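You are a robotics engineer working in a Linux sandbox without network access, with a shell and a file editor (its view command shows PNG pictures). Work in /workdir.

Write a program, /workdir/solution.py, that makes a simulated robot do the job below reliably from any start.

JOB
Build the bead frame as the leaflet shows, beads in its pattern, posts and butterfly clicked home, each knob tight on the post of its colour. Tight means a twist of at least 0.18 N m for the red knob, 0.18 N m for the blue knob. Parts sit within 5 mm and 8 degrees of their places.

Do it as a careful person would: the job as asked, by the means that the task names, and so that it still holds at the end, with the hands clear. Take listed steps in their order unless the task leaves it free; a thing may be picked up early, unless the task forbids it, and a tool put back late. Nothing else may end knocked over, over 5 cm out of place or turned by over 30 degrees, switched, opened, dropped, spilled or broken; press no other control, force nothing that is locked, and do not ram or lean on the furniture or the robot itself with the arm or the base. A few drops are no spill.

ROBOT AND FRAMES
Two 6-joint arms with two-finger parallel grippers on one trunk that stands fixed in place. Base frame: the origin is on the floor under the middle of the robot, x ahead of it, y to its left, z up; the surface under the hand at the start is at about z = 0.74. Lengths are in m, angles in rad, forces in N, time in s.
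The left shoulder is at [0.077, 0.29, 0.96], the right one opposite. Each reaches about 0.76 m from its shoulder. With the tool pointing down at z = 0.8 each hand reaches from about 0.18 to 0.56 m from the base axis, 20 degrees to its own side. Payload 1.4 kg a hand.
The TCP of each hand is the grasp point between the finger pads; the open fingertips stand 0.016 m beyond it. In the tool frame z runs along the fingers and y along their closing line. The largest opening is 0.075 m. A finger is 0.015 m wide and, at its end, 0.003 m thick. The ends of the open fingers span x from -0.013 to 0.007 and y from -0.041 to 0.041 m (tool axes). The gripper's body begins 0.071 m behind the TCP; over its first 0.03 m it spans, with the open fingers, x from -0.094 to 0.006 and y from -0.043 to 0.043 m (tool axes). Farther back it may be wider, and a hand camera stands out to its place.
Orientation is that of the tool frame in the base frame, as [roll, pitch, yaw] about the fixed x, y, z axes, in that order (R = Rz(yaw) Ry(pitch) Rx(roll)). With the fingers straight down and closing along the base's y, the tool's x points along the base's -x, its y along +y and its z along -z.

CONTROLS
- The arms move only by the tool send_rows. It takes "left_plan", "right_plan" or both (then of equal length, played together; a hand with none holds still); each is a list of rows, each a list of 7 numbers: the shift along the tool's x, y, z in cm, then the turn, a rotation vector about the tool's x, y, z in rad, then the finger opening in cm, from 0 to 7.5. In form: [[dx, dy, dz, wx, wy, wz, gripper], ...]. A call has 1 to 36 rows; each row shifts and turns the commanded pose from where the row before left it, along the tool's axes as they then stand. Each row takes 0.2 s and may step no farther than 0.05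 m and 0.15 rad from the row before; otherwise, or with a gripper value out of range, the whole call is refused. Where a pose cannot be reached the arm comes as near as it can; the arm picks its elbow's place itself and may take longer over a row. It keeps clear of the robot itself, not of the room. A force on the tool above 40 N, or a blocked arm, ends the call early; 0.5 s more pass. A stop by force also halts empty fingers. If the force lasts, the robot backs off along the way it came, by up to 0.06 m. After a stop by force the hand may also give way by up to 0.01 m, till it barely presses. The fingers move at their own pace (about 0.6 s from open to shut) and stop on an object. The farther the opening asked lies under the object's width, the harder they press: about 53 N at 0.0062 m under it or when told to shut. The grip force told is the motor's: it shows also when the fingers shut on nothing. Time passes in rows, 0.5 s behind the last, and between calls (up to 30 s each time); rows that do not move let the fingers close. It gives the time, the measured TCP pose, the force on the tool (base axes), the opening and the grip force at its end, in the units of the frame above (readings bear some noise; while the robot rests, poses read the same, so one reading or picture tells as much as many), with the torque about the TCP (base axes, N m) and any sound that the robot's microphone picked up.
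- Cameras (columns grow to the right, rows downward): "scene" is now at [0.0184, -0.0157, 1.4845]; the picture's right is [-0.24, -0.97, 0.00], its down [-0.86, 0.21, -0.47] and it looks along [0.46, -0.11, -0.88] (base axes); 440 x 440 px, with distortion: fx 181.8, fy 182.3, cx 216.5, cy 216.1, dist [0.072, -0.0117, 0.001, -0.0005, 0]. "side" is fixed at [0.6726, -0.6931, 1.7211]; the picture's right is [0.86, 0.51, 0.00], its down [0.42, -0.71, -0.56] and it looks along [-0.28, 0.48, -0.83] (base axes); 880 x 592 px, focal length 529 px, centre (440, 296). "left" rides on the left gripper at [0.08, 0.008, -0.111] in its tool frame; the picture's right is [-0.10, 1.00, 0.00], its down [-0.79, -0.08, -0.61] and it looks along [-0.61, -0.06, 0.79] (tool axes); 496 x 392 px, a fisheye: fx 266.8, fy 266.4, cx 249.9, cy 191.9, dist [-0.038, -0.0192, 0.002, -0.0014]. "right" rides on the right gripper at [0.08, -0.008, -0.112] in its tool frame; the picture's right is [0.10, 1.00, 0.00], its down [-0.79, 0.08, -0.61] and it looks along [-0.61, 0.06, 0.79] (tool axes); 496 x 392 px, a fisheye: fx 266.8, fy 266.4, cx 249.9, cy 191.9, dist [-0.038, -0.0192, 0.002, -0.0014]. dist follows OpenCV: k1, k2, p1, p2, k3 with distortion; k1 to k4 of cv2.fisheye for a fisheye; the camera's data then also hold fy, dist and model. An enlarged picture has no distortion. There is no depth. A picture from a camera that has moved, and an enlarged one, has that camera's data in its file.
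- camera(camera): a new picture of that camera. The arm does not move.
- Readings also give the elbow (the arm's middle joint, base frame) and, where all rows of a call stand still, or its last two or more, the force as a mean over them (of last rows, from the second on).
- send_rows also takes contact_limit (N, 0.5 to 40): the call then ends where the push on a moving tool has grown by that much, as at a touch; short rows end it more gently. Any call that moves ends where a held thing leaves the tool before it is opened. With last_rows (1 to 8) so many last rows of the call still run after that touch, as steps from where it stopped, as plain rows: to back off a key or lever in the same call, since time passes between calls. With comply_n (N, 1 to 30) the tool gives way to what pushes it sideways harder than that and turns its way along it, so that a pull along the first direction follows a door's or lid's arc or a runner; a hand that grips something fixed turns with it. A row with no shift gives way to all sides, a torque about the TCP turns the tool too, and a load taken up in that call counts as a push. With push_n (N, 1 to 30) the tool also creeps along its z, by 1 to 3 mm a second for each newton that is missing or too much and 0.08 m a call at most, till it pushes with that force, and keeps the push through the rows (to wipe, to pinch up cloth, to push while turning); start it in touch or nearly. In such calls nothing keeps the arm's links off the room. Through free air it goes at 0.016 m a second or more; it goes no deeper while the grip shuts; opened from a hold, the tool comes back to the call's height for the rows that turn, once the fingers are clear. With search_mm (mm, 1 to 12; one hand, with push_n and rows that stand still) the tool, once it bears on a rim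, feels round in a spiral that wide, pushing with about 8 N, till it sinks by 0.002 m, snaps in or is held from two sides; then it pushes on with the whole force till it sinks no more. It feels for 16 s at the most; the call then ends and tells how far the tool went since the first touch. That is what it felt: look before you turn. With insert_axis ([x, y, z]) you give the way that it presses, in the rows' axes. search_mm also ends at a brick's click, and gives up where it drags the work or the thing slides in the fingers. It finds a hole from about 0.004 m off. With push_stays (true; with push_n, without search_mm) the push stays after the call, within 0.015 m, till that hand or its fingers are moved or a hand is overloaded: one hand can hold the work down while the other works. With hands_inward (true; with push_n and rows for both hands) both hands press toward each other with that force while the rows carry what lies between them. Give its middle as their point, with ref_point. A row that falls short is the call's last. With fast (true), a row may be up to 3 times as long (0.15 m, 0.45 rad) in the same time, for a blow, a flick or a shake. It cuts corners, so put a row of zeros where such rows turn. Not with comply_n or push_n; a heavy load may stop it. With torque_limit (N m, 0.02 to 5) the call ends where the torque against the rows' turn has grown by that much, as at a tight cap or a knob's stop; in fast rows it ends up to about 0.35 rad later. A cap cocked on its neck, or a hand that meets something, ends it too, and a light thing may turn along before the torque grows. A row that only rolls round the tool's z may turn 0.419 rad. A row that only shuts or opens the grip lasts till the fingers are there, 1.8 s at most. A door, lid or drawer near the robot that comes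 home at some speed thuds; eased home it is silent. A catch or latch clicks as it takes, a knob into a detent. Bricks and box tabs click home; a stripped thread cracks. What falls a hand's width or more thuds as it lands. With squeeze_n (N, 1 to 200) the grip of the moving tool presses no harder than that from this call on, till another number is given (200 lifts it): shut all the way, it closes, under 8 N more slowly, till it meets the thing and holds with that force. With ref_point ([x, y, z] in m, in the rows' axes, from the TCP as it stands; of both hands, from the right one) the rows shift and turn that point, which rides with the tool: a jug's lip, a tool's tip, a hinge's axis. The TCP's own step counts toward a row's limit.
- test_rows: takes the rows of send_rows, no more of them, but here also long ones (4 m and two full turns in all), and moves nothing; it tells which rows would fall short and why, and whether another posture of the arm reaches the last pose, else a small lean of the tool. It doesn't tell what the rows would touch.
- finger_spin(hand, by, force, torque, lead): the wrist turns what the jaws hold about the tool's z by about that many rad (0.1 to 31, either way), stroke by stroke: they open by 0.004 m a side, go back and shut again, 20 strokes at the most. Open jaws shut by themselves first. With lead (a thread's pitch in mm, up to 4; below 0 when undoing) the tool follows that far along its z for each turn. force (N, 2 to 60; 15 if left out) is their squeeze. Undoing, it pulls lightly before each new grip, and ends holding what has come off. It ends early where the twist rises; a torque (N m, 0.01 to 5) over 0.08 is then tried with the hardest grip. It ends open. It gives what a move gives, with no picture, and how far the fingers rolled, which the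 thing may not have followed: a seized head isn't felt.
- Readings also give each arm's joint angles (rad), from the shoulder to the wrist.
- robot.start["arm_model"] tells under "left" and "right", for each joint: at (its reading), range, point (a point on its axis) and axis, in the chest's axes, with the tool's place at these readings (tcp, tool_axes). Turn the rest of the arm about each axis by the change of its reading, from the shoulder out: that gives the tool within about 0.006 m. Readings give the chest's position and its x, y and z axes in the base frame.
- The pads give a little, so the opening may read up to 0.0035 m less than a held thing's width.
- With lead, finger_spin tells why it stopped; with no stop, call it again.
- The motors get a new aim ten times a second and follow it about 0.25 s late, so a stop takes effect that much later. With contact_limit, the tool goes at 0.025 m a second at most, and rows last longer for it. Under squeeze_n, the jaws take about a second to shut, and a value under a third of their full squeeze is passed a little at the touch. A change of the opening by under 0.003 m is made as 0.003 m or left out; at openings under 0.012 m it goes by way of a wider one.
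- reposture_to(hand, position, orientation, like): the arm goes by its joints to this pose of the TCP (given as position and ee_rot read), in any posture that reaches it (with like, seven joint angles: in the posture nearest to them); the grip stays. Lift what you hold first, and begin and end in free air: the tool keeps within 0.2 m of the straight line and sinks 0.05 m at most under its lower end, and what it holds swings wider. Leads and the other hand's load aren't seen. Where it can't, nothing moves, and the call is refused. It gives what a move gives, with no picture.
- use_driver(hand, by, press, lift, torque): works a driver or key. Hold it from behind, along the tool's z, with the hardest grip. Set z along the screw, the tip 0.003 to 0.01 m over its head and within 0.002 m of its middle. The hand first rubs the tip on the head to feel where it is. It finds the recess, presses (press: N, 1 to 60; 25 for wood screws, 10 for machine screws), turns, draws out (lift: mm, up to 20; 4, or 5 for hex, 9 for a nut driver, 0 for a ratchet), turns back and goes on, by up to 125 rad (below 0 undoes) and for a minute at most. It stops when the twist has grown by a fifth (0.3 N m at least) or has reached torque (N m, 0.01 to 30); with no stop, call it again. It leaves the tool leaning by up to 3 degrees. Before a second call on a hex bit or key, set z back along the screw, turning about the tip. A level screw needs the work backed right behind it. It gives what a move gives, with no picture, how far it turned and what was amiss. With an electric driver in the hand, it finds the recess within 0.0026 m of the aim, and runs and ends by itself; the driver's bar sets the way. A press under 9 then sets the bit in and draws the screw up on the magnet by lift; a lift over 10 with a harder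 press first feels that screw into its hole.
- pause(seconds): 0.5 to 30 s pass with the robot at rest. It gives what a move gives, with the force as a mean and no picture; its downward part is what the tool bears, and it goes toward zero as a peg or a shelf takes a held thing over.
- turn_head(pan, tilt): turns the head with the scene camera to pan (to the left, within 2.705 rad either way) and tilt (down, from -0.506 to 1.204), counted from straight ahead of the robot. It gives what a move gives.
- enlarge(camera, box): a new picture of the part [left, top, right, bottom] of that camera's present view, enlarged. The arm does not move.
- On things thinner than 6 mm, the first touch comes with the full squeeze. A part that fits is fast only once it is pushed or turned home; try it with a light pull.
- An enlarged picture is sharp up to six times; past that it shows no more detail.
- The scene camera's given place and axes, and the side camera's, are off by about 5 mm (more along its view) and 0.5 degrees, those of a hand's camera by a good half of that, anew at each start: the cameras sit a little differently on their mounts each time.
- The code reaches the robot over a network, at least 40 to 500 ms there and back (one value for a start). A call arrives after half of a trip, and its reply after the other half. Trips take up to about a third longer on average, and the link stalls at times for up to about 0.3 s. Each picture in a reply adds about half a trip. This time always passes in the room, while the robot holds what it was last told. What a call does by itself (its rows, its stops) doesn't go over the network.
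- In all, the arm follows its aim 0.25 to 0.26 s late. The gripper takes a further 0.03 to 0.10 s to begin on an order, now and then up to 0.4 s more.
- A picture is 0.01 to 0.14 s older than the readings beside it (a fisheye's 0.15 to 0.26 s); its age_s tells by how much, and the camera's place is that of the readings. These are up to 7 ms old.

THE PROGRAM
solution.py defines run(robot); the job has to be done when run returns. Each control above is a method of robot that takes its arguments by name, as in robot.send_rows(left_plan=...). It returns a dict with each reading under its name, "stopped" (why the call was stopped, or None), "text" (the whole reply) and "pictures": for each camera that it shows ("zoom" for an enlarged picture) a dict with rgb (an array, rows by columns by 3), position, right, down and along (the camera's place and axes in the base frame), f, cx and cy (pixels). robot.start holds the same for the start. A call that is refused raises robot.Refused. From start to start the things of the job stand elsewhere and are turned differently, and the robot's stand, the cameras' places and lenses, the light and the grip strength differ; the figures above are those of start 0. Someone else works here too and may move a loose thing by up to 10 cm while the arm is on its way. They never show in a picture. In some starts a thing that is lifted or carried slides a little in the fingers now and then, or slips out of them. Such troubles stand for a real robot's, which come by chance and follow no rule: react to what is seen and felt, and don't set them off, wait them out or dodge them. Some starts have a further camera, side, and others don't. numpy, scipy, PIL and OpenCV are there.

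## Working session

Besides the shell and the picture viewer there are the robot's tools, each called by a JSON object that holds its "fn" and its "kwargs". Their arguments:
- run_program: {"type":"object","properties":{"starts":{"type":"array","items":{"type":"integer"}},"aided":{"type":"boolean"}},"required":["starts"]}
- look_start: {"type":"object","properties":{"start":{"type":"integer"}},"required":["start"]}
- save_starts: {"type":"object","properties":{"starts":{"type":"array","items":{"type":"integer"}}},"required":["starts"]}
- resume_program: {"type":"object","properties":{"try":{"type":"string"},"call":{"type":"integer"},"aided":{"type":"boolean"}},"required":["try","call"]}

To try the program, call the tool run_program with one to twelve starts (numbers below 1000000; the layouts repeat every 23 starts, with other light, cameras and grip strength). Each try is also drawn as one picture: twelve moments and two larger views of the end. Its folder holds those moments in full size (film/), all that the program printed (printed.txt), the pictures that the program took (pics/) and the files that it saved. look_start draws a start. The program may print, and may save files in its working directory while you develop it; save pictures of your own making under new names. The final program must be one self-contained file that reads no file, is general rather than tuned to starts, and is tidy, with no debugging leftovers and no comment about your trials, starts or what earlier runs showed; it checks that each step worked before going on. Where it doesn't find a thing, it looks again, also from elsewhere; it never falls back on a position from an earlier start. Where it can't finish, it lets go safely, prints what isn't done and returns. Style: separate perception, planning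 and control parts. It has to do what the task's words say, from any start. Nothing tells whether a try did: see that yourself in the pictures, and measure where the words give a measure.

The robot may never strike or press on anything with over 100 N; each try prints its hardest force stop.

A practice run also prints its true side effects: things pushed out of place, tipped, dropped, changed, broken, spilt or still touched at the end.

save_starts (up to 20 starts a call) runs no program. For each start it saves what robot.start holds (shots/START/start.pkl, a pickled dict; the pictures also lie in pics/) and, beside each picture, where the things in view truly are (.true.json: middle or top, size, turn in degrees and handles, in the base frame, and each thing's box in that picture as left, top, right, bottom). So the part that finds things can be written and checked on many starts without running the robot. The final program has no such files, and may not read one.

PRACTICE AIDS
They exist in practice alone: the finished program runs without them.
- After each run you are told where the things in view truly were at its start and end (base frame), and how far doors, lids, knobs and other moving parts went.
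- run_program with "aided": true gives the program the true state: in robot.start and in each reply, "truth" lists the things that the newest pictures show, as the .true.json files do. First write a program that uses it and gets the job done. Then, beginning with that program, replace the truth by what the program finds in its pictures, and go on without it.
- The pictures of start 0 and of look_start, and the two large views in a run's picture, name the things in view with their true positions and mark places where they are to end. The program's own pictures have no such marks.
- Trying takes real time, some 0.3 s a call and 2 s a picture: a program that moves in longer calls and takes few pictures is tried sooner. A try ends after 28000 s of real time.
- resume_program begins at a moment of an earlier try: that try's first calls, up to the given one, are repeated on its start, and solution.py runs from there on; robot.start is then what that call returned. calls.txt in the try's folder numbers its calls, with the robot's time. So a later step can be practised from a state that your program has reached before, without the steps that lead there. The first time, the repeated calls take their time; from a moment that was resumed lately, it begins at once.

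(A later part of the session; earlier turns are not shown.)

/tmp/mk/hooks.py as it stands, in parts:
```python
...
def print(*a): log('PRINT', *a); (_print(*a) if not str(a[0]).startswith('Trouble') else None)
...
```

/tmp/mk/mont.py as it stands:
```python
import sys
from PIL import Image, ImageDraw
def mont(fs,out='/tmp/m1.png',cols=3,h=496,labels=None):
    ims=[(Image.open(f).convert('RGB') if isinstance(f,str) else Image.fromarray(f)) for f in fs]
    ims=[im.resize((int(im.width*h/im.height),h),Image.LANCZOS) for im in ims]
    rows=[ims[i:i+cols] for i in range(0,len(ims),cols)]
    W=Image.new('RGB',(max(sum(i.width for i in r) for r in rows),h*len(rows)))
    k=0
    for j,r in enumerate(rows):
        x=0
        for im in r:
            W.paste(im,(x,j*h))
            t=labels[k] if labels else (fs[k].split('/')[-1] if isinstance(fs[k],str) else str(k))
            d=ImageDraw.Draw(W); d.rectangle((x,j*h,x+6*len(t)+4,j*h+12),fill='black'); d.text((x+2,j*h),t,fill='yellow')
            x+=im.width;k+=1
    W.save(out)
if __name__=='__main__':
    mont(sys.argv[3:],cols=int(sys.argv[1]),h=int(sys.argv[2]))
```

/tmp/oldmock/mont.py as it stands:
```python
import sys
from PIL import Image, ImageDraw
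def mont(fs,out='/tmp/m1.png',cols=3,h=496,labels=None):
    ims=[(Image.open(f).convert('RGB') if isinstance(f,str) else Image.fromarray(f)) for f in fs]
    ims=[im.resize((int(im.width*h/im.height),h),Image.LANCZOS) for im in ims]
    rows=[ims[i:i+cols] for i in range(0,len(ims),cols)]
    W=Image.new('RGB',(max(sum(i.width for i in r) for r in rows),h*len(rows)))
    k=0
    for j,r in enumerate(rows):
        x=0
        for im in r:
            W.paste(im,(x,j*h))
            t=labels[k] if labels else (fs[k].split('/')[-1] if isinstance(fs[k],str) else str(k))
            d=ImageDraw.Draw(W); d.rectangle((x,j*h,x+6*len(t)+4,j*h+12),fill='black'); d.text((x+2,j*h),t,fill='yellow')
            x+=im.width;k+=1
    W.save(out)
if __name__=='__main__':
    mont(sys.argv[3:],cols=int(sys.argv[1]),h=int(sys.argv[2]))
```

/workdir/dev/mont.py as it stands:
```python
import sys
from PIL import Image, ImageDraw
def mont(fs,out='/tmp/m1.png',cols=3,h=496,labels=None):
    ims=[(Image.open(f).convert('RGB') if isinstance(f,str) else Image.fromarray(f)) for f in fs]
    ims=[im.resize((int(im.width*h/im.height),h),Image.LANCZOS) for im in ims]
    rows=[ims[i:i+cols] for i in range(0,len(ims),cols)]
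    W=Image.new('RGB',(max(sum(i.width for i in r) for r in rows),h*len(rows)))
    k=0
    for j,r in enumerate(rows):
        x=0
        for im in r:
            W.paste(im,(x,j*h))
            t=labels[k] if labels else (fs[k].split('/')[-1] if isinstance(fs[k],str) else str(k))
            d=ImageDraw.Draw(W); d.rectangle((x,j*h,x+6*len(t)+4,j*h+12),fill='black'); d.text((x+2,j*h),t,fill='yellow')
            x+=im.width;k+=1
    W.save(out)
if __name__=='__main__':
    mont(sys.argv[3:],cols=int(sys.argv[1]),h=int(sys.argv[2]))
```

```bash
cd /workdir && sed -n 275,345p src/f_planning.py; grep -n "def slack" -A22 src/c_robot.py; grep -n "def solve" -A26 src/c_robot.py | head -90
```

```text
    def transfer(self, goal, hands=SIDES, effort=250):
        """The best direct way to bring the thing to the goal, or None."""
        options = []
        tools = self.thing.pose @ self.grasps
        for hand in hands:
            costs = self.costs + slant_cost(tools)
            usable = np.flatnonzero(np.isfinite(costs))
            costs[usable] += np.maximum(*(strain(self.models[hand], raised(tools[usable], h))
                                          for h in (0, lift_height(self.thing))))
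            usable = usable[np.isfinite(costs[usable])]
            totals = costs[usable, None] + self.end_costs(hand, self.grasps[usable], goal)
            options += [(totals[i, j], hand, usable[i], j) for i, j in zip(*np.nonzero(np.isfinite(totals)))]
        best, spent = None, len(self.taking) + len(self.placing)
        for cost, hand, index, j in sorted(options):
            work = len(self.taking) + len(self.placing) - spent
            if best and (cost + 25 * max(0, goal.slide - 0.04) > best.cost - 0.1 or work > effort / 3) or work > effort:
                break
            cost += self.taking_cost(hand, index)
            if cost < (best.cost if best else np.inf):
                cost += self.descent(hand, self.grasps[index], self.widths[index], goal.poses[j], goal)[0]
                if cost < (best.cost if best else np.inf):
                    best = Transfer(cost, hand, self.thing, self.grasps[index], self.widths[index], goal.poses[j])
        return best

    def best_end(self, hand, grasp, width, goal):
        """The goal's pose that suits a thing already held by this grasp, or None."""
        costs = self.end_costs(hand, grasp[None], goal)[0]
        totals = [(costs[j] + self.descent(hand, grasp, width, goal.poses[j], goal)[0], j)
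                  for j in np.argsort(costs)[:16] if costs[j] < np.inf]
        return goal.poses[min(totals)[1]] if totals and min(totals)[0] < np.inf else None


HOVER = 0.008                            # a part waits this far above the place where it first touches
RAIL_SEAT = BASE_TOP - TENON + POST_TOP
ROD_TOP = BASE_TOP - ROD_DEPTH + ROD_LENGTH
KNOB_REACH = 0.355                       # from the shoulder, for a hand that points straight down on a knob


class Step:
    """One part to build in, with its seat on the base.

    depth: how far it goes down from its first touch. short: how far above its seat a light push leaves it.
    slide and slant are those of its goal.
    """

    def __init__(self, kind, x, z, depth, short=0.0, slide=0.0, slant=70 * DEG):
        self.kind, self.seat, self.depth, self.short = kind, shift(x, 0, z), depth, short
        self.slide, self.slant, self.clicks = slide, slant, kind.endswith(("post", "butterfly"))
        self.part, self.clicked, self.setbacks = None, False, 0

    def goal(self, base):
        return Goal(base @ self.seat @ SHAPES[self.kind].twins, self.depth + HOVER, self.slide, self.slant)


def building_steps(pattern):
    """The leaflet's steps in their order."""
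    steps = [Step("rod", x, BASE_TOP - ROD_DEPTH, ROD_DEPTH) for x in ROD_PLACES]
    for layer, kinds in enumerate(pattern):
        z = BASE_TOP + layer * BEAD_HEIGHT
        steps += [Step(kind, x, z, ROD_TOP - z, slide=ROD_TOP - z - 0.025) for kind, x in zip(kinds, ROD_PLACES)]
    steps += [Step(colour + " post", x, BASE_TOP - TENON, TENON, 0.001) for colour, x in POST_PLACES.items()]
    steps += [Step("rail", 0, RAIL_SEAT, STUD_TOP - POST_TOP)]
    steps += [Step(colour + " knob", x, RAIL_SEAT + RAIL_HEIGHT, STUD_TOP - POST_TOP - RAIL_HEIGHT, 0.0075, slant=3 * DEG)
              for colour, x in POST_PLACES.items()]
    return steps + [Step("butterfly", 0, RAIL_SEAT + RAIL_HEIGHT - PEG, PEG, 0.001, slant=33 * DEG)]


def frame_before(step, steps, site):
    """The parts that stand on the site when the step's turn comes."""
    return [Thing("base", site)] + [Thing(done.kind, site @ done.seat) for done in steps[:steps.index(step)]]

143:    def slack(self, joints):
144-        """How far the nearest joint is from the end of its range, truly or by its reading.
145-
146-        A shift toward the shoulder keeps the true elbow from getting straight.
147-        """
148-        read = self.rough_reading(joints)
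149-        elbow = 3.4 * (read[..., 2] + self.errors[2] - STRAIGHT - 0.707 * (joints[..., 2] - STRAIGHT)) - 0.1
150-        margins = np.minimum(np.minimum(joints, read) - JOINT_RANGE[:, 0], JOINT_RANGE[:, 1] - np.maximum(joints, read))
151-        return np.minimum(margins.min(-1), np.minimum(elbow, read[..., 2] - STRAIGHT - 0.17))
152-
153-    def reach(self, points):
154-        """The level distance of points from the shoulder, counting what the shift takes from the arm's length."""
155-        ways = np.asarray(points)[..., :2] - shoulder(self.hand)[:2]
156-        return np.linalg.norm(ways, axis=-1) + np.maximum(0, -2 * unit(ways) @ self.shift[:2])
157-
158-
159-FINGER = [(0.006, 0.016, 0.003), (-0.008, 0.016, 0.003), (0.006, -0.008, 0.006), (-0.028, -0.008, 0.006),
160-          (0.006, -0.035, 0.017), (-0.050, -0.035, 0.017), (0.006, -0.052, 0.029), (-0.075, -0.052, 0.029),
161-          (0.006, -0.066, 0.029), (-0.094, -0.066, 0.029), (-0.094, -0.060, 0.029)]      # x, z, thickness
162-PALM = [block((-0.044, 0, -0.076), (0.100, 0.090, 0.028)),
163-        turned([(0.031, -0.17), (0.031, -0.09)], centre=(-0.044, 0, 0), sides=12)]
164-
165-
53:def solve_joints(hand, tools):
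54-    """Joint angles for tool poses; out of reach, the elbow comes out straight and so out of range."""
55-    side = SIDES[hand]
56-    wrist = tools[..., :3, 3] - tools[..., :3, :3] @ WRIST_TO_TCP - shoulder(hand)
57-    azimuth = np.arctan2(wrist[..., 1], wrist[..., 0])
58-    m = spins(2, -azimuth) @ tools[..., :3, :3] @ DOWN
59-    pitch = np.arctan2(m[..., 0, 2], m[..., 2, 2])
60-    roll = -np.arcsin(np.clip(m[..., 1, 2], -1, 1))
61-    yaw = np.arctan2(m[..., 1, 0], m[..., 1, 1])
62-    out = np.hypot(wrist[..., 0], wrist[..., 1]) - 0.02 + WRIST_DROP * np.sin(pitch)
63-    up = wrist[..., 2] + WRIST_DROP * np.cos(pitch)
64-    length = np.linalg.norm(FOREARM)
65-    bend = np.arccos(np.clip((out ** 2 + up ** 2 - UPPER_ARM ** 2 - length ** 2) / (2 * UPPER_ARM * length), -1, 1))
66-    lift = np.arctan2(out, up) - np.arctan2(length * np.sin(bend), UPPER_ARM + length * np.cos(bend))
67-    elbow = bend + STRAIGHT
68-    return np.stack([side * azimuth, lift, elbow, pitch + np.pi - lift - elbow, np.pi / 2 - side * roll, -side * yaw], -1)
69-
70-
71-def gravity_torques(hand, joints):
72-    """Rough torques of the arm's own weight about the three pitch joints, which bend under them."""
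73-    tool, (root, elbow, end, wrist, _) = forward(hand, joints)
74-    outward = spins(2, SIDES[hand] * np.asarray(joints)[..., 0])[..., 0]
75-    masses = [(1.2, (root + elbow) / 2), (1.0, (elbow + end) / 2), (0.45, (end + wrist) / 2),
76-              (1.05, wrist + 0.05 * tool[..., :3, 2])]
77-    return np.stack([sum(9.81 * mass * ((place - pivot) * outward).sum(-1) for mass, place in masses[i:])
78-                     for i, pivot in enumerate((root, elbow, end))], -1)
79-
--
140:    def solve(self, tools):
141-        return solve_joints(self.hand, inverse(self.root) @ tools)
142-
143-    def slack(self, joints):
144-        """How far the nearest joint is from the end of its range, truly or by its reading.
145-
146-        A shift toward the shoulder keeps the true elbow from getting straight.
147-        """
148-        read = self.rough_reading(joints)
149-        elbow = 3.4 * (read[..., 2] + self.errors[2] - STRAIGHT - 0.707 * (joints[..., 2] - STRAIGHT)) - 0.1
150-        margins = np.minimum(np.minimum(joints, read) - JOINT_RANGE[:, 0], JOINT_RANGE[:, 1] - np.maximum(joints, read))
151-        return np.minimum(margins.min(-1), np.minimum(elbow, read[..., 2] - STRAIGHT - 0.17))
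152-
153-    def reach(self, points):
154-        """The level distance of points from the shoulder, counting what the shift takes from the arm's length."""
155-        ways = np.asarray(points)[..., :2] - shoulder(self.hand)[:2]
156-        return np.linalg.norm(ways, axis=-1) + np.maximum(0, -2 * unit(ways) @ self.shift[:2])
157-
158-
159-FINGER = [(0.006, 0.016, 0.003), (-0.008, 0.016, 0.003), (0.006, -0.008, 0.006), (-0.028, -0.008, 0.006),
160-          (0.006, -0.035, 0.017), (-0.050, -0.035, 0.017), (0.006, -0.052, 0.029), (-0.075, -0.052, 0.029),
161-          (0.006, -0.066, 0.029), (-0.094, -0.066, 0.029), (-0.094, -0.060, 0.029)]      # x, z, thickness
162-PALM = [block((-0.044, 0, -0.076), (0.100, 0.090, 0.028)),
163-        turned([(0.031, -0.17), (0.031, -0.09)], centre=(-0.044, 0, 0), sides=12)]
164-
165-
166-def gripper_solids(opening):
```

```bash
cd /workdir && awk '$2>1330' runs/055_start238/calls.txt | awk '{printf "%s:%s:%s ", $1,$2,substr($4,1,4)} END {print ""}' | fold -w 200 | head -40; ls runs/055_start238/pics | tail -5; cat /tmp/pl.py
```

```text
982:1336.7:send 983:1337.0:enla 984:1338.4:send 985:1339.7:send 986:1340.8:send 987:1341.8:send 988:1342.8:send 989:1343.8:send 990:1345.0:send 991:1346.2:send 992:1347.3:send 993:1348.4:send 994:1349
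.4:send 995:1350.5:send 996:1351.6:send 997:1352.7:send 998:1353.8:send 999:1354.8:send 1000:1355.9:send 1001:1356.9:send 1002:1358.0:send 1003:1359.1:send 1004:1360.1:send 1005:1361.3:send 1006:1362.
5:send 1007:1363.5:send 1008:1364.6:send 1009:1365.7:send 1010:1366.8:send 1011:1367.9:send 1012:1368.9:send 1013:1370.0:send 1014:1371.0:send 1015:1372.0:send 1016:1373.0:send 1017:1374.1:send 1018:1
375.3:send 1019:1382.9:send 1020:1383.3:enla 1021:1383.8:enla 1022:1385.3:send 1023:1386.6:send 1024:1387.6:send 1025:1388.7:send 1026:1389.7:send 1027:1390.7:send 1028:1391.8:send 1029:1392.8:send 10
30:1393.8:send 1031:1394.9:send 1032:1396.0:send 1033:1397.0:send 1034:1398.1:send 1035:1399.1:send 1036:1400.2:send 1037:1401.3:send 1038:1402.5:send 1039:1403.6:send 1040:1404.6:send 1041:1405.7:sen
d 1042:1406.9:send 1043:1407.9:send 1044:1409.0:send 1045:1410.0:send 1046:1411.0:send 1047:1412.1:send 1048:1413.1:send 1049:1414.2:send 1050:1415.2:send 1051:1416.3:send 1052:1417.3:send 1053:1418.4
:send 1054:1419.5:send 1055:1420.6:send 1056:1421.9:send 1057:1429.5:send 1058:1429.8:enla 1059:1431.1:send 1060:1432.3:send 1061:1433.4:send 1062:1434.5:send 1063:1435.6:send 1064:1436.6:send 1065:14
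37.7:send 1066:1438.7:send 1067:1439.9:send 1068:1441.0:send 1069:1442.0:send 1070:1443.0:send 1071:1444.1:send 1072:1445.2:send 1073:1446.2:send 1074:1447.2:send 1075:1448.2:send 1076:1449.3:send 107
7:1450.5:send 1078:1451.5:send 1079:1452.5:send 1080:1453.6:send 1081:1454.6:send 1082:1455.6:send 1083:1456.7:send 1084:1457.9:send 1085:1459.4:send 1086:1459.7:enla 1087:1460.2:enla 1088:1461.0:enla
 1089:1462.5:send 1090:1465.3:send 1091:1465.6:enla 1092:1466.1:enla 1093:1467.4:send 1094:1467.8:enla 1095:1468.3:enla 1096:1469.8:send 1097:1471.0:send 1098:1472.3:send 1099:1473.5:send 1100:1475.2:
send 1101:1476.9:send 1102:1482.6:send 1103:1482.9:enla 1104:1483.4:enla 1105:1484.0:enla 1106:1485.0:enla 1107:1485.5:enla 1108:1487.2:send 1109:1488.3:send 1110:1488.7:enla 1111:1489.1:enla 1112:148
9.6:enla 1113:1491.3:send 1114:1491.6:enla 1115:1492.1:enla 1116:1492.6:enla 1117:1494.3:send 1118:1494.7:enla 1119:1495.2:enla 1120:1495.7:enla 1121:1498.4:send 1122:1500.0:send 1123:1501.7:send 1124
:1502.0:enla 1125:1502.5:enla 1126:1503.2:enla 1127:1503.7:enla 1128:1505.7:send 1129:1507.0:send 1130:1514.8:send 1131:1515.1:enla 1132:1515.6:enla 1133:1516.9:send 1134:1518.6:send 1135:1520.6:send 
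1136:1521.9:send 1137:1523.4:send 1138:1523.7:enla 1139:1524.4:enla 1140:1525.9:send 1141:1527.1:send 1142:1528.1:send 1143:1529.2:send 1144:1530.2:send 1145:1531.3:send 1146:1532.3:send 1147:1533.5:s
end 1148:1534.5:send 1149:1535.6:send 1150:1536.7:send 1151:1537.8:send 1152:1538.8:send 1153:1539.8:send 1154:1540.8:send 1155:1541.9:send 1156:1542.9:send 1157:1544.0:send 1158:1545.0:send 1159:1546
.0:send 1160:1547.2:send 1161:1548.4:send 1162:1549.5:send 1163:1550.6:send 1164:1551.6:send 1165:1552.6:send 1166:1553.7:send 1167:1554.7:send 1168:1555.8:send 1169:1556.8:send 1170:1558.0:send 1171:
1559.0:send 1172:1560.0:send 1173:1561.2:send 1174:1562.4:send 1175:1570.0:send 1176:1570.3:enla 1177:1570.8:enla 1178:1572.1:send 1179:1573.4:send 1180:1582.6:send 1181:1583.9:send 1182:1591.5:send 1
183:1591.8:enla 1184:1592.3:enla 1185:1593.7:send 1186:1595.5:send 1187:1603.0:send 1188:1604.2:send 1189:1612.0:send 1190:1612.3:enla 1191:1612.8:enla 1192:1614.2:send 1193:1615.4:send 1194:1623.0:se
nd 1195:1624.2:send 1196:1631.8:send 1197:1632.2:enla 1198:1632.8:enla 1199:1634.1:send 1200:1635.8:send 1201:1643.8:send 1202:1645.0:send 1203:1652.6:send 1204:1652.9:enla 1205:1653.4:enla 1206:1654.
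8:send 1207:1656.5:send 1208:1667.0:send 1209:1668.2:send 1210:1675.8:send 1211:1676.1:enla 1212:1676.6:enla 1213:1677.9:send 1214:1679.7:send 1215:1680.8:send 1216:1681.8:send 1217:1682.9:send 1218:1
684.0:send 1219:1685.0:send 1220:1686.0:send 1221:1687.0:send 1222:1688.1:send 1223:1689.1:send 1224:1690.2:send 1225:1691.2:send 1226:1692.2:send 1227:1693.3:send 1228:1694.3:send 1229:1695.3:send 12
30:1696.4:send 1231:1697.5:send 1232:1698.5:send 1233:1699.7:send 1234:1700.7:send 1235:1701.8:send 1236:1702.8:send 1237:1704.2:send 1238:1705.3:send 1239:1706.4:send 1240:1707.4:send 1241:1708.5:sen
d 1242:1709.5:send 1243:1710.5:send 1244:1711.6:send 1245:1712.8:send 1246:1713.8:send 1247:1715.0:send 1248:1722.6:send 1249:1723.0:enla 1250:1723.5:enla 1251:1724.9:send 1252:1726.6:send 1253:1727.8
:send 1254:1728.8:send 1255:1729.9:send 1256:1731.0:send 1257:1732.1:send 1258:1733.2:send 1259:1734.2:send 1260:1735.3:send 1261:1736.3:send 1262:1737.4:send 1263:1738.4:send 1264:1739.5:send 1265:17
40.5:send 1266:1741.5:send 1267:1742.6:send 1268:1743.6:send 1269:1744.7:send 1270:1746.0:send 1271:1747.0:send 1272:1748.1:send 1273:1749.1:send 1274:1750.1:send 1275:1751.2:send 1276:1752.2:send 127
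7:1753.2:send 1278:1754.3:send 1279:1755.4:send 1280:1756.4:send 1281:1757.5:send 1282:1758.5:send 1283:1759.5:send 1284:1760.5:send 1285:1761.8:send 1286:1769.3:send 1287:1769.6:enla 1288:1770.1:enla
 1289:1771.4:send 1290:1772.6:send 1291:1773.7:send 1292:1774.7:send 1293:1775.8:send 1294:1776.8:send 1295:1778.0:send 1296:1779.1:send 1297:1780.1:send 1298:1781.1:send 1299:1782.3:send 1300:1783.3:
send 1301:1784.3:send 1302:1785.4:send 1303:1786.4:send 1304:1787.5:send 1305:1788.7:send 1306:1789.7:send 1307:1790.8:send 1308:1791.9:send 1309:1792.9:send 1310:1794.0:send 1311:1795.0:send 1312:179
6.0:send 1313:1797.1:send 1314:1798.1:send 1315:1799.1:send 1316:1800.2:send 1317:1801.2:send 1318:1802.2:send 1319:1803.2:send 1320:1804.2:send 1321:1805.2:send 1322:1806.3:send 1323:1807.5:send 1324
:1815.1:send 1325:1815.4:enla 1326:1815.9:enla 1327:1817.2:send 1328:1819.0:send 1329:1820.0:send 1330:1821.1:send 1331:1822.1:send 1332:1823.1:send 1333:1824.2:send 1334:1825.3:send 1335:1826.3:send 
1336:1827.3:send 1337:1828.4:send 1338:1829.4:send 1339:1830.6:send 1340:1831.7:send 1341:1832.7:send 1342:1833.7:send 1343:1834.8:send 1344:1835.9:send 1345:1836.9:send 1346:1838.1:send 1347:1839.2:s
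end 1348:1840.2:send 1349:1841.2:send 1350:1842.3:send 1351:1843.3:send 1352:1844.3:send 1353:1845.4:send 1354:1846.4:send 1355:1847.5:send 1356:1848.5:send 1357:1849.5:send 1358:1850.6:send 1359:1851
.8:send 1360:1853.3:send 1361:1853.7:enla 1362:1854.1:enla 1363:1854.9:enla 1364:1855.5:enla 1365:1856.4:enla 1366:1858.3:send 1367:1864.3:send 1368:1864.6:enla 1369:1865.1:enla 1370:1866.9:send 1371:
1867.3:enla 1372:1867.8:enla 1373:1869.4:send 1374:1873.7:send 
962_zoom.png
969_zoom.json
969_zoom.png
970_zoom.json
970_zoom.png
import json,glob,os,sys
run,a,b=sys.argv[1],int(sys.argv[2]),int(sys.argv[3])
last=None;out=[]
for f in sorted(glob.glob(f'/workdir/runs/{run}/pics/*.json'),key=lambda f:int(os.path.basename(f).split('_')[0])):
    n=int(os.path.basename(f).split('_')[0])
    if a<=n<=b:
        d=json.load(open(f)); p=[round(x,2) for x in d['position']]
        if p!=last: out.append([p,[]]); last=p
        out[-1][1].append(n)
for p,ns in out: print(ns[0],'-',ns[-1],p,end=' | ')
```

```bash
cd /workdir && grep -v -E "^[0-9]+ [0-9.]+ s (send_rows|enlarge)$" runs/055_start237/calls.txt | head -40; ls runs/055_start237/film; ls runs/055_start237/pics | wc -l; cat dev/hooks.py | head -80
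```

```text
3 10.2 s turn_head
4 10.3 s camera
9 13.8 s turn_head
10 13.9 s camera
109 138.6 s pause
134 165.5 s pause
178 211.6 s pause
202 241.4 s pause
249 289.1 s pause
609 692.7 s pause
704 795.2 s pause
00_0s.png
01_43s.png
02_103s.png
03_163s.png
04_261s.png
05_415s.png
06_579s.png
07_761s.png
08_944s.png
09_1165s.png
10_1440s.png
11_1711s.png
1222
# ---------------- dev hooks (not part of the final program) ----------------
import pickle, time, traceback, base64, zlib
from PIL import Image
np.set_printoptions(precision=4, suppress=True, linewidth=200)
LOGF = open('log.txt', 'w'); CALLS = [0, 0.0]; VIEWS = []
def log(*a):
    if a == ('',): return
    LOGF.write(f'[{CALLS[0]} {CALLS[1]:.0f}s] ' + ' '.join(str(x) for x in a) + '\n'); LOGF.flush()
def mm(d): return '(' + ' '.join(f'{v*1000:.1f}' for v in d[:3]) + ' | ' + ' '.join(f'{v/DEG:.1f}' for v in d[3:]) + ')'
class Spy:
    def __init__(s, r): s.__dict__['r'] = r
    def __getattr__(s, n):
        f = getattr(s.r, n)
        if n in ('start', 'Refused'): return f
        def g(**k):
            r = f(**k); CALLS[0] += 1; CALLS[1] = r.get('t', CALLS[1])
            if 'truth' in r: watch(r['truth'])
            extra = [l for l in r['text'].split('\n') if l and not l.startswith(('left', 'right', 't:', 'chest', 'head', 'stops so far'))]
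            opts = {a: b for a, b in k.items() if not a.endswith('_plan') and a != 'insert_axis'}
            if n not in ('enlarge', 'camera', 'turn_head') and (extra or r['stopped']):
                h = k.get('hand') or ('left' if 'left_plan' in k else 'right')
                log('  call', n, h, opts, 'F', r.get(h + '_ft_force'), 'w', r.get(h + '_width'), ' / '.join(extra)[:420])
            return r
        return g
_fit = fit_outline; QUIET = [False]
def overlay(view, solids, poses):
    im = np.ascontiguousarray(np.clip(view.rgb, 0, 255).astype(np.uint8))
    for pose, col in poses:
        for s in solids:
            if view.local(apply(pose, s.corners))[:, 2].min() > 0.01:
                cv2.polylines(im, [np.round(np.clip(view.silhouette(pose, s), -3000, 3000) * 8).astype(np.int32)], True, col, 1, cv2.LINE_AA, 3)
    return im
def kind_of(solids):
    return next((k for k, s in SHAPES.items() if solids[0] is s.solids[0]), '?')
def keep(view, tag, **k):
    VIEWS.append(dict(tag=tag, rgb=np.clip(view.raw, 0, 255).astype(np.uint8), focal=view.focal, middle=view.middle, pose=view.pose, **k))
    pickle.dump(VIEWS, open('views.pkl', 'wb'))
_vinit = View.__init__
def vinit(s, rgb, *a, **k): _vinit(s, rgb, *a, **k); s.raw = rgb
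View.__init__ = vinit
def traced(cls, *names):
    for n in names:
        def wrap(f, n=n):
            def g(s, *a, **k):
                log(n, *[getattr(x, 'kind', getattr(x, 'hand', '')) for x in a]); return f(s, *a, **k)
            return g
        setattr(cls, n, wrap(getattr(cls, n)))
def checkpoint(w, tag=''):
    class P(pickle.Pickler):
        def persistent_id(s, o):
            if isinstance(o, Spy): return 'robot'
            if isinstance(o, Shape): return next(k for k, v in SHAPES.items() if v is o)
            if isinstance(o, type) and o.__name__ in globals(): return 'class ' + o.__name__
    import io
    for l in w.cameras.lenses.values(): l['rgb'] = np.zeros(l['rgb'].shape[:2] + (0,), np.uint8)
    f = io.BytesIO(); P(f, 2).dump(w); open(f'ck{CALLS[0]:04d}.pkl', 'wb').write(f.getvalue()); log('CHECKPOINT', tag)
def restore(robot, blob, call):
    import io
    class U(pickle.Unpickler):
        def persistent_load(s, k): return robot if k == 'robot' else globals()[k[6:]] if k.startswith('class ') else SHAPES[k]
    CALLS[0] = call
    return U(io.BytesIO(zlib.decompress(base64.b64decode(blob)))).load()
def snap(w, name, points, pad, tag):
    v = w.cameras.look(name, points, pad); Image.fromarray(np.clip(v.raw, 0, 255).astype(np.uint8)).save(f's{CALLS[0]:04d}_{tag}.jpg', quality=90); return v
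_locate = locate
def locate(views, solids, pose, doubt, others=(), turns=(0,)):
    f = _locate(views, solids, pose, doubt, others, turns); k = kind_of(solids)
    log('  fit', k, len(views), mm(difference(f.pose, pose)), f'sup {f.support:.2f} mer {f.merit:.2f} n {f.seen:.0f}')
    pics(f'f{CALLS[0]:04d}_{k.replace(" ", "")}.jpg', [overlay(v, solids, [(pose, (255, 0, 255)), (f.pose, (0, 255, 255))]) for v in views])
    return f
def pics(name, ims):
    h = max(i.shape[0] for i in ims); Image.fromarray(np.hstack([np.pad(i, ((0, h - i.shape[0]), (0, 0), (0, 0))) for i in ims])).save(name, quality=85)
RESUME = None
TRACEF = open('trace.txt', 'w'); _finish = Arm.finish
def finish(s, reply, options):
    r = read_pose(reply, s.hand)
    TRACEF.write(f"[{CALLS[0]}] {s.hand} at {r[:3,3].round(4)} read-cmd {mm(difference(r, s.command))} trim {mm(s.trim)} F {reply[s.hand+'_ft_force']} M {reply[s.hand+'_moment']} w {reply[s.hand+'_width']} {'PUSH' if 'push_n' in options else ''} {'STOP' if reply['stopped'] else ''}\n"); TRACEF.flush()
    return _finish(s, reply, options)
Arm.finish = finish
_refine = Workshop.refine
```

View /workdir/runs/055_start237/film.png

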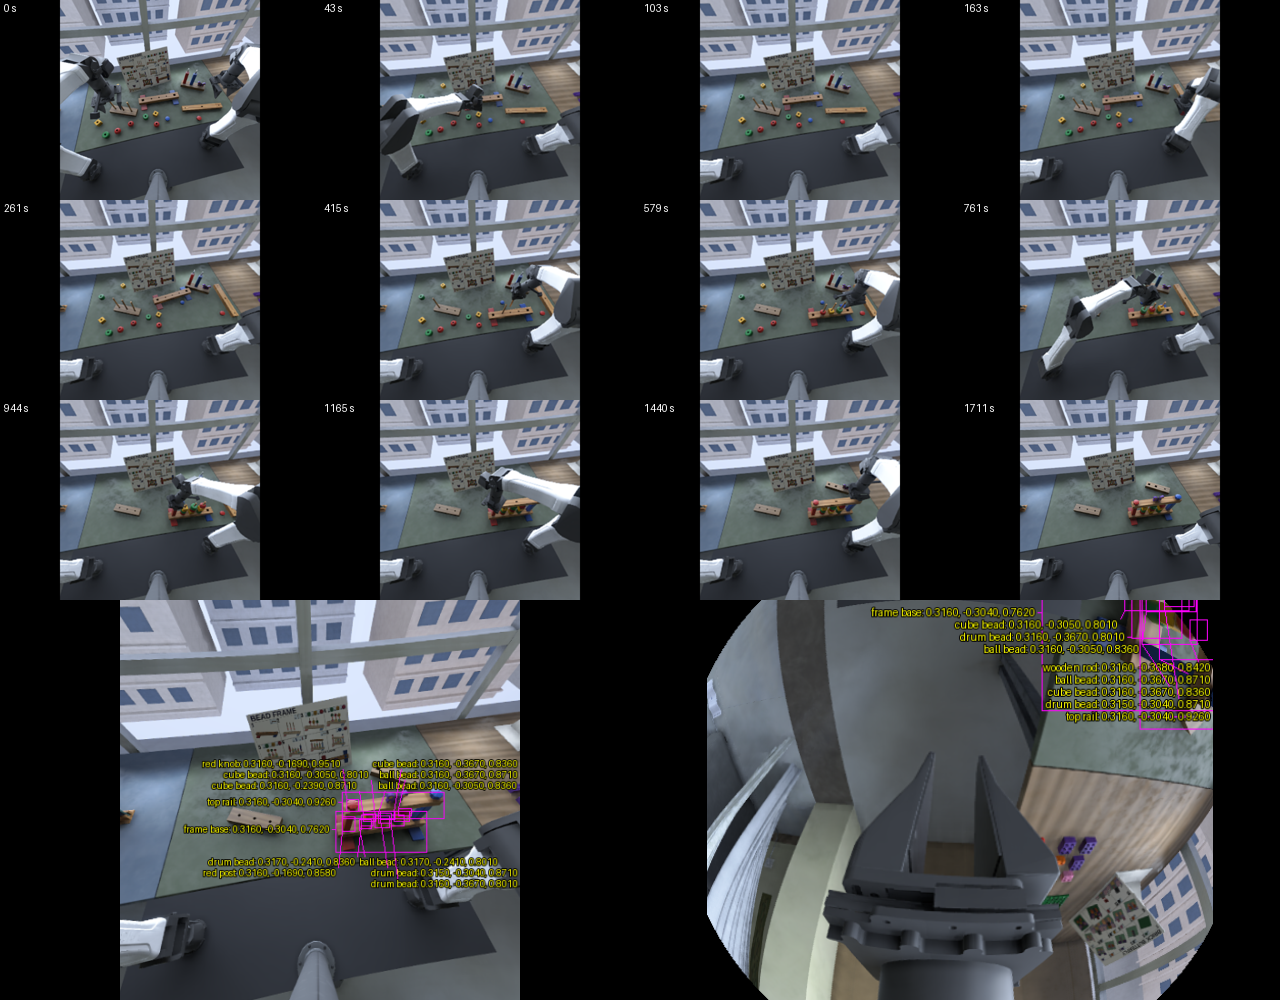

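```bash
cd /workdir && cat > /tmp/seq.py <<'E'
import sys
run,a,b=sys.argv[1],int(sys.argv[2]),int(sys.argv[3])
out=[];last=0;pic=4
prev=None
for l in open(f'/workdir/runs/{run}/calls.txt'):
    p=l.split()
    if not p or not p[0].isdigit(): continue
    n,t,k=int(p[0]),float(p[1]),p[3]
    if a<=n<=b:
        if k=='enlarge':
            if prev=='enlarge': out[-1]+='e'
            else: out.append(f'[{n}]e')
        else: out.append(f'{"P" if k=="pause" else ""}{t-last:.1f}')
    last=t;prev=k
print(' '.join(out))
E
python3 /tmp/seq.py 055_start237 90 300; echo; python3 /tmp/seq.py 055_start237 580 720; echo; python3 /tmp/pl.py 055_start237 60 220
```

```text
3.1 1.0 1.2 [583]eeeee 1.3 2.1 2.9 3.0 [592]e 1.1 [594]e 0.9 0.9 0.8 0.8 1.5 1.3 5.5 [602]ee 0.9 0.8 1.2 0.8 1.2 P1.6 1.4 1.4 [612]ee 1.0 6.0 5.3 [617]ee 1.1 [620]e 1.1 0.8 0.8 0.7 1.5 1.4 4.7 [628]eeee 0.9 0.8 [634]ee 0.8 [637]ee 3.3 3.2 1.0 1.2 [643]eeeee 1.0 2.6 5.2 [651]ee 1.1 [654]ee 1.0 0.8 0.9 0.8 1.0 1.5 5.8 [663]eeeee 0.9 1.0 [670]ee 0.9 [673]ee 0.9 [676]ee 3.1 2.2 1.0 1.4 [682]eeee 3.7 4.0 [688]e 1.1 [690]e 0.9 0.8 0.8 0.8 1.4 1.4 4.3 [698]e 0.9 0.8 1.2 0.7 1.0 P1.6 0.8 1.4 [707]e 2.3 5.2 5.3 [711]ee 1.3 [714]ee 0.9 0.8 0.8 0.8 1.0

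60 - 60 [0.02, -0.01, 1.49] | 62 - 62 [0.36, -0.25, 1.08] | 63 - 63 [0.02, -0.01, 1.49] | 66 - 67 [0.39, -0.26, 0.98] | 68 - 68 [0.02, -0.01, 1.49] | 71 - 71 [0.39, -0.15, 0.98] | 72 - 72 [0.02, -0.01, 1.49] | 74 - 75 [0.31, -0.08, 0.95] | 76 - 76 [0.02, -0.01, 1.49] | 79 - 79 [0.19, -0.07, 0.97] | 80 - 92 [0.02, -0.01, 1.49] | 99 - 102 [0.32, -0.36, 0.94] | 104 - 107 [0.32, -0.36, 0.91] | 117 - 121 [0.32, -0.65, 0.9] | 131 - 133 [0.32, -0.64, 0.92] | 137 - 138 [0.19, -0.38, 0.95] | 140 - 140 [0.18, -0.38, 0.92] | 149 - 149 [0.22, -0.57, 0.91] | 159 - 159 [0.23, -0.57, 0.92] | 163 - 164 [0.22, -0.19, 0.94] | 166 - 166 [0.22, -0.19, 0.91] | 175 - 176 [0.48, -0.42, 0.91] | 184 - 191 [0.02, -0.01, 1.49] | 193 - 193 [0.22, -0.37, 1.1] | 195 - 208 [0.39, -0.38, 0.9] | 212 - 212 [0.3, -0.49, 0.94] | 214 - 214 [0.3, -0.49, 0.91] | Traceback (most recent call last):
  File "/tmp/seq.py", line 11, in <module>
    if prev=='enlarge': out[-1]+='e'
                        ~~~^^^^
IndexError: list index out of range
```

```bash
cd /workdir && sed -i 's/if prev==.enlarge.: out/if prev=="enlarge" and out: out/' /tmp/seq.py; python3 /tmp/seq.py 055_start237 90 330; echo;  python3 /tmp/seq.py 055_start237 330 580 | grep -o -E ".{200}eeeeeeee.{60}"; python3 /tmp/seq.py 055_start237 700 1530 | grep -o -E ".{200}eeeeeeee.{60}"
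```

```text
[90]ee 1.0 0.7 0.8 0.8 1.5 1.4 4.1 [99]eeeee 1.1 0.7 1.0 0.8 1.3 P1.6 1.0 1.2 [112]eee 5.0 2.6 [117]ee 1.6 [120]e 1.1 0.8 0.8 0.7 1.6 1.4 1.8 [128]e 1.0 0.8 1.2 0.7 1.0 P1.6 1.0 1.2 [137]e 1.8 3.7 [140]ee 1.3 [143]e 1.0 0.8 0.8 0.7 1.0 1.4 4.1 [151]ee 1.4 1.0 1.6 0.8 4.0 1.8 [159]eeeeeeee 1.9 [168]e 4.1 [170]eee 0.9 0.8 1.2 0.8 1.4 P1.6 1.0 1.2 [181]ee 4.6 4.4 [185]e 1.3 [187]e 1.0 0.7 0.9 0.8 1.5 1.4 3.7 [195]ee 0.9 1.0 1.2 0.8 1.3 P1.5 1.0 1.2 [205]ee 4.1 1.9 1.8 [210]eeeeeeee 1.8 1.8 4.9 4.5 [222]eeee 0.9 [227]eeee 1.1 1.0 1.0 1.0 1.9 1.4 0.8 0.8 4.1 [240]eeee 0.9 0.8 1.2 0.8 2.1 P1.6 0.8 1.4 [252]eeeee 3.2 [258]e 7.4 [260]eee 6.1 [264]eee 6.8 [268]eee 11.3 3.1 [273]eee 4.7 [277]eee 7.0 [281]ee 8.2 3.3 [285]ee 0.9 [288]e 1.0 1.0 1.0 1.1 1.0 5.3 [295]ee 5.0 [298]eeeeeeeee 1.3 0.8 [309]ee 0.9 [312]eee 4.0 1.8 1.4 1.4 1.6 2.0 [321]eeeee 2.8 4.6 [328]ee 0.9

e 1.1 1.0 1.0 1.0 1.0 5.2 [339]eeee 3.9 [344]eeeeeee 1.3 0.8 [353]e 0.9 [355]e 0.9 [357]e 0.9 [359]e 3.7 1.4 1.6 1.6 [364]eeeee 1.7 5.3 [371]eee 1.2 [375]ee 0.8 0.8 0.8 0.8 1.0 5.3 [383]eeee 4.8 [388]eeeeeeee 1.5 0.8 [398]e 0.9 [400]e 3.9 1.4 1.4 1.4 [405]eeeeee 3.2 5
eee 1.8 5.7 [765]ee 1.3 [768]e 0.9 0.8 0.7 0.8 1.5 1.6 4.8 [776]eeeeee 0.9 0.8 [784]eee 1.0 [788]eee 3.4 1.8 1.0 1.1 [795]eeeee 1.2 5.0 [802]ee 1.3 [805]eee 1.3 0.8 0.8 0.7 1.0 4.9 [814]eeee 5.0 [819]eeeeeeee 1.7 0.8 [829]ee 0.9 [832]ee 1.0 [835]ee 3.7 1.4 1.2 1.6 1.2
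```

```bash
cd /workdir/dev && P=../runs/055_start237/pics; PYTHONPATH=.:$PYTHONPATH python3 mont.py 4 330 $P/163_zoom.png $P/166_zoom.png $P/175_zoom.png $P/176_zoom.png $P/193_zoom.png $P/195_zoom.png $(ls $P/19[6-9]_zoom.png | head -2); ls $P | grep -E "^(1[6-9][0-9]|20[0-9])_.*png" | tr '\n' ' '
```

```text
163_zoom.png 164_zoom.png 166_zoom.png 175_zoom.png 176_zoom.png 184_zoom.png 185_zoom.png 186_zoom.png 187_zoom.png 188_zoom.png 189_zoom.png 190_zoom.png 191_zoom.png 193_zoom.png 195_zoom.png 196_zoom.png 197_zoom.png 207_zoom.png 208_zoom.png 
```

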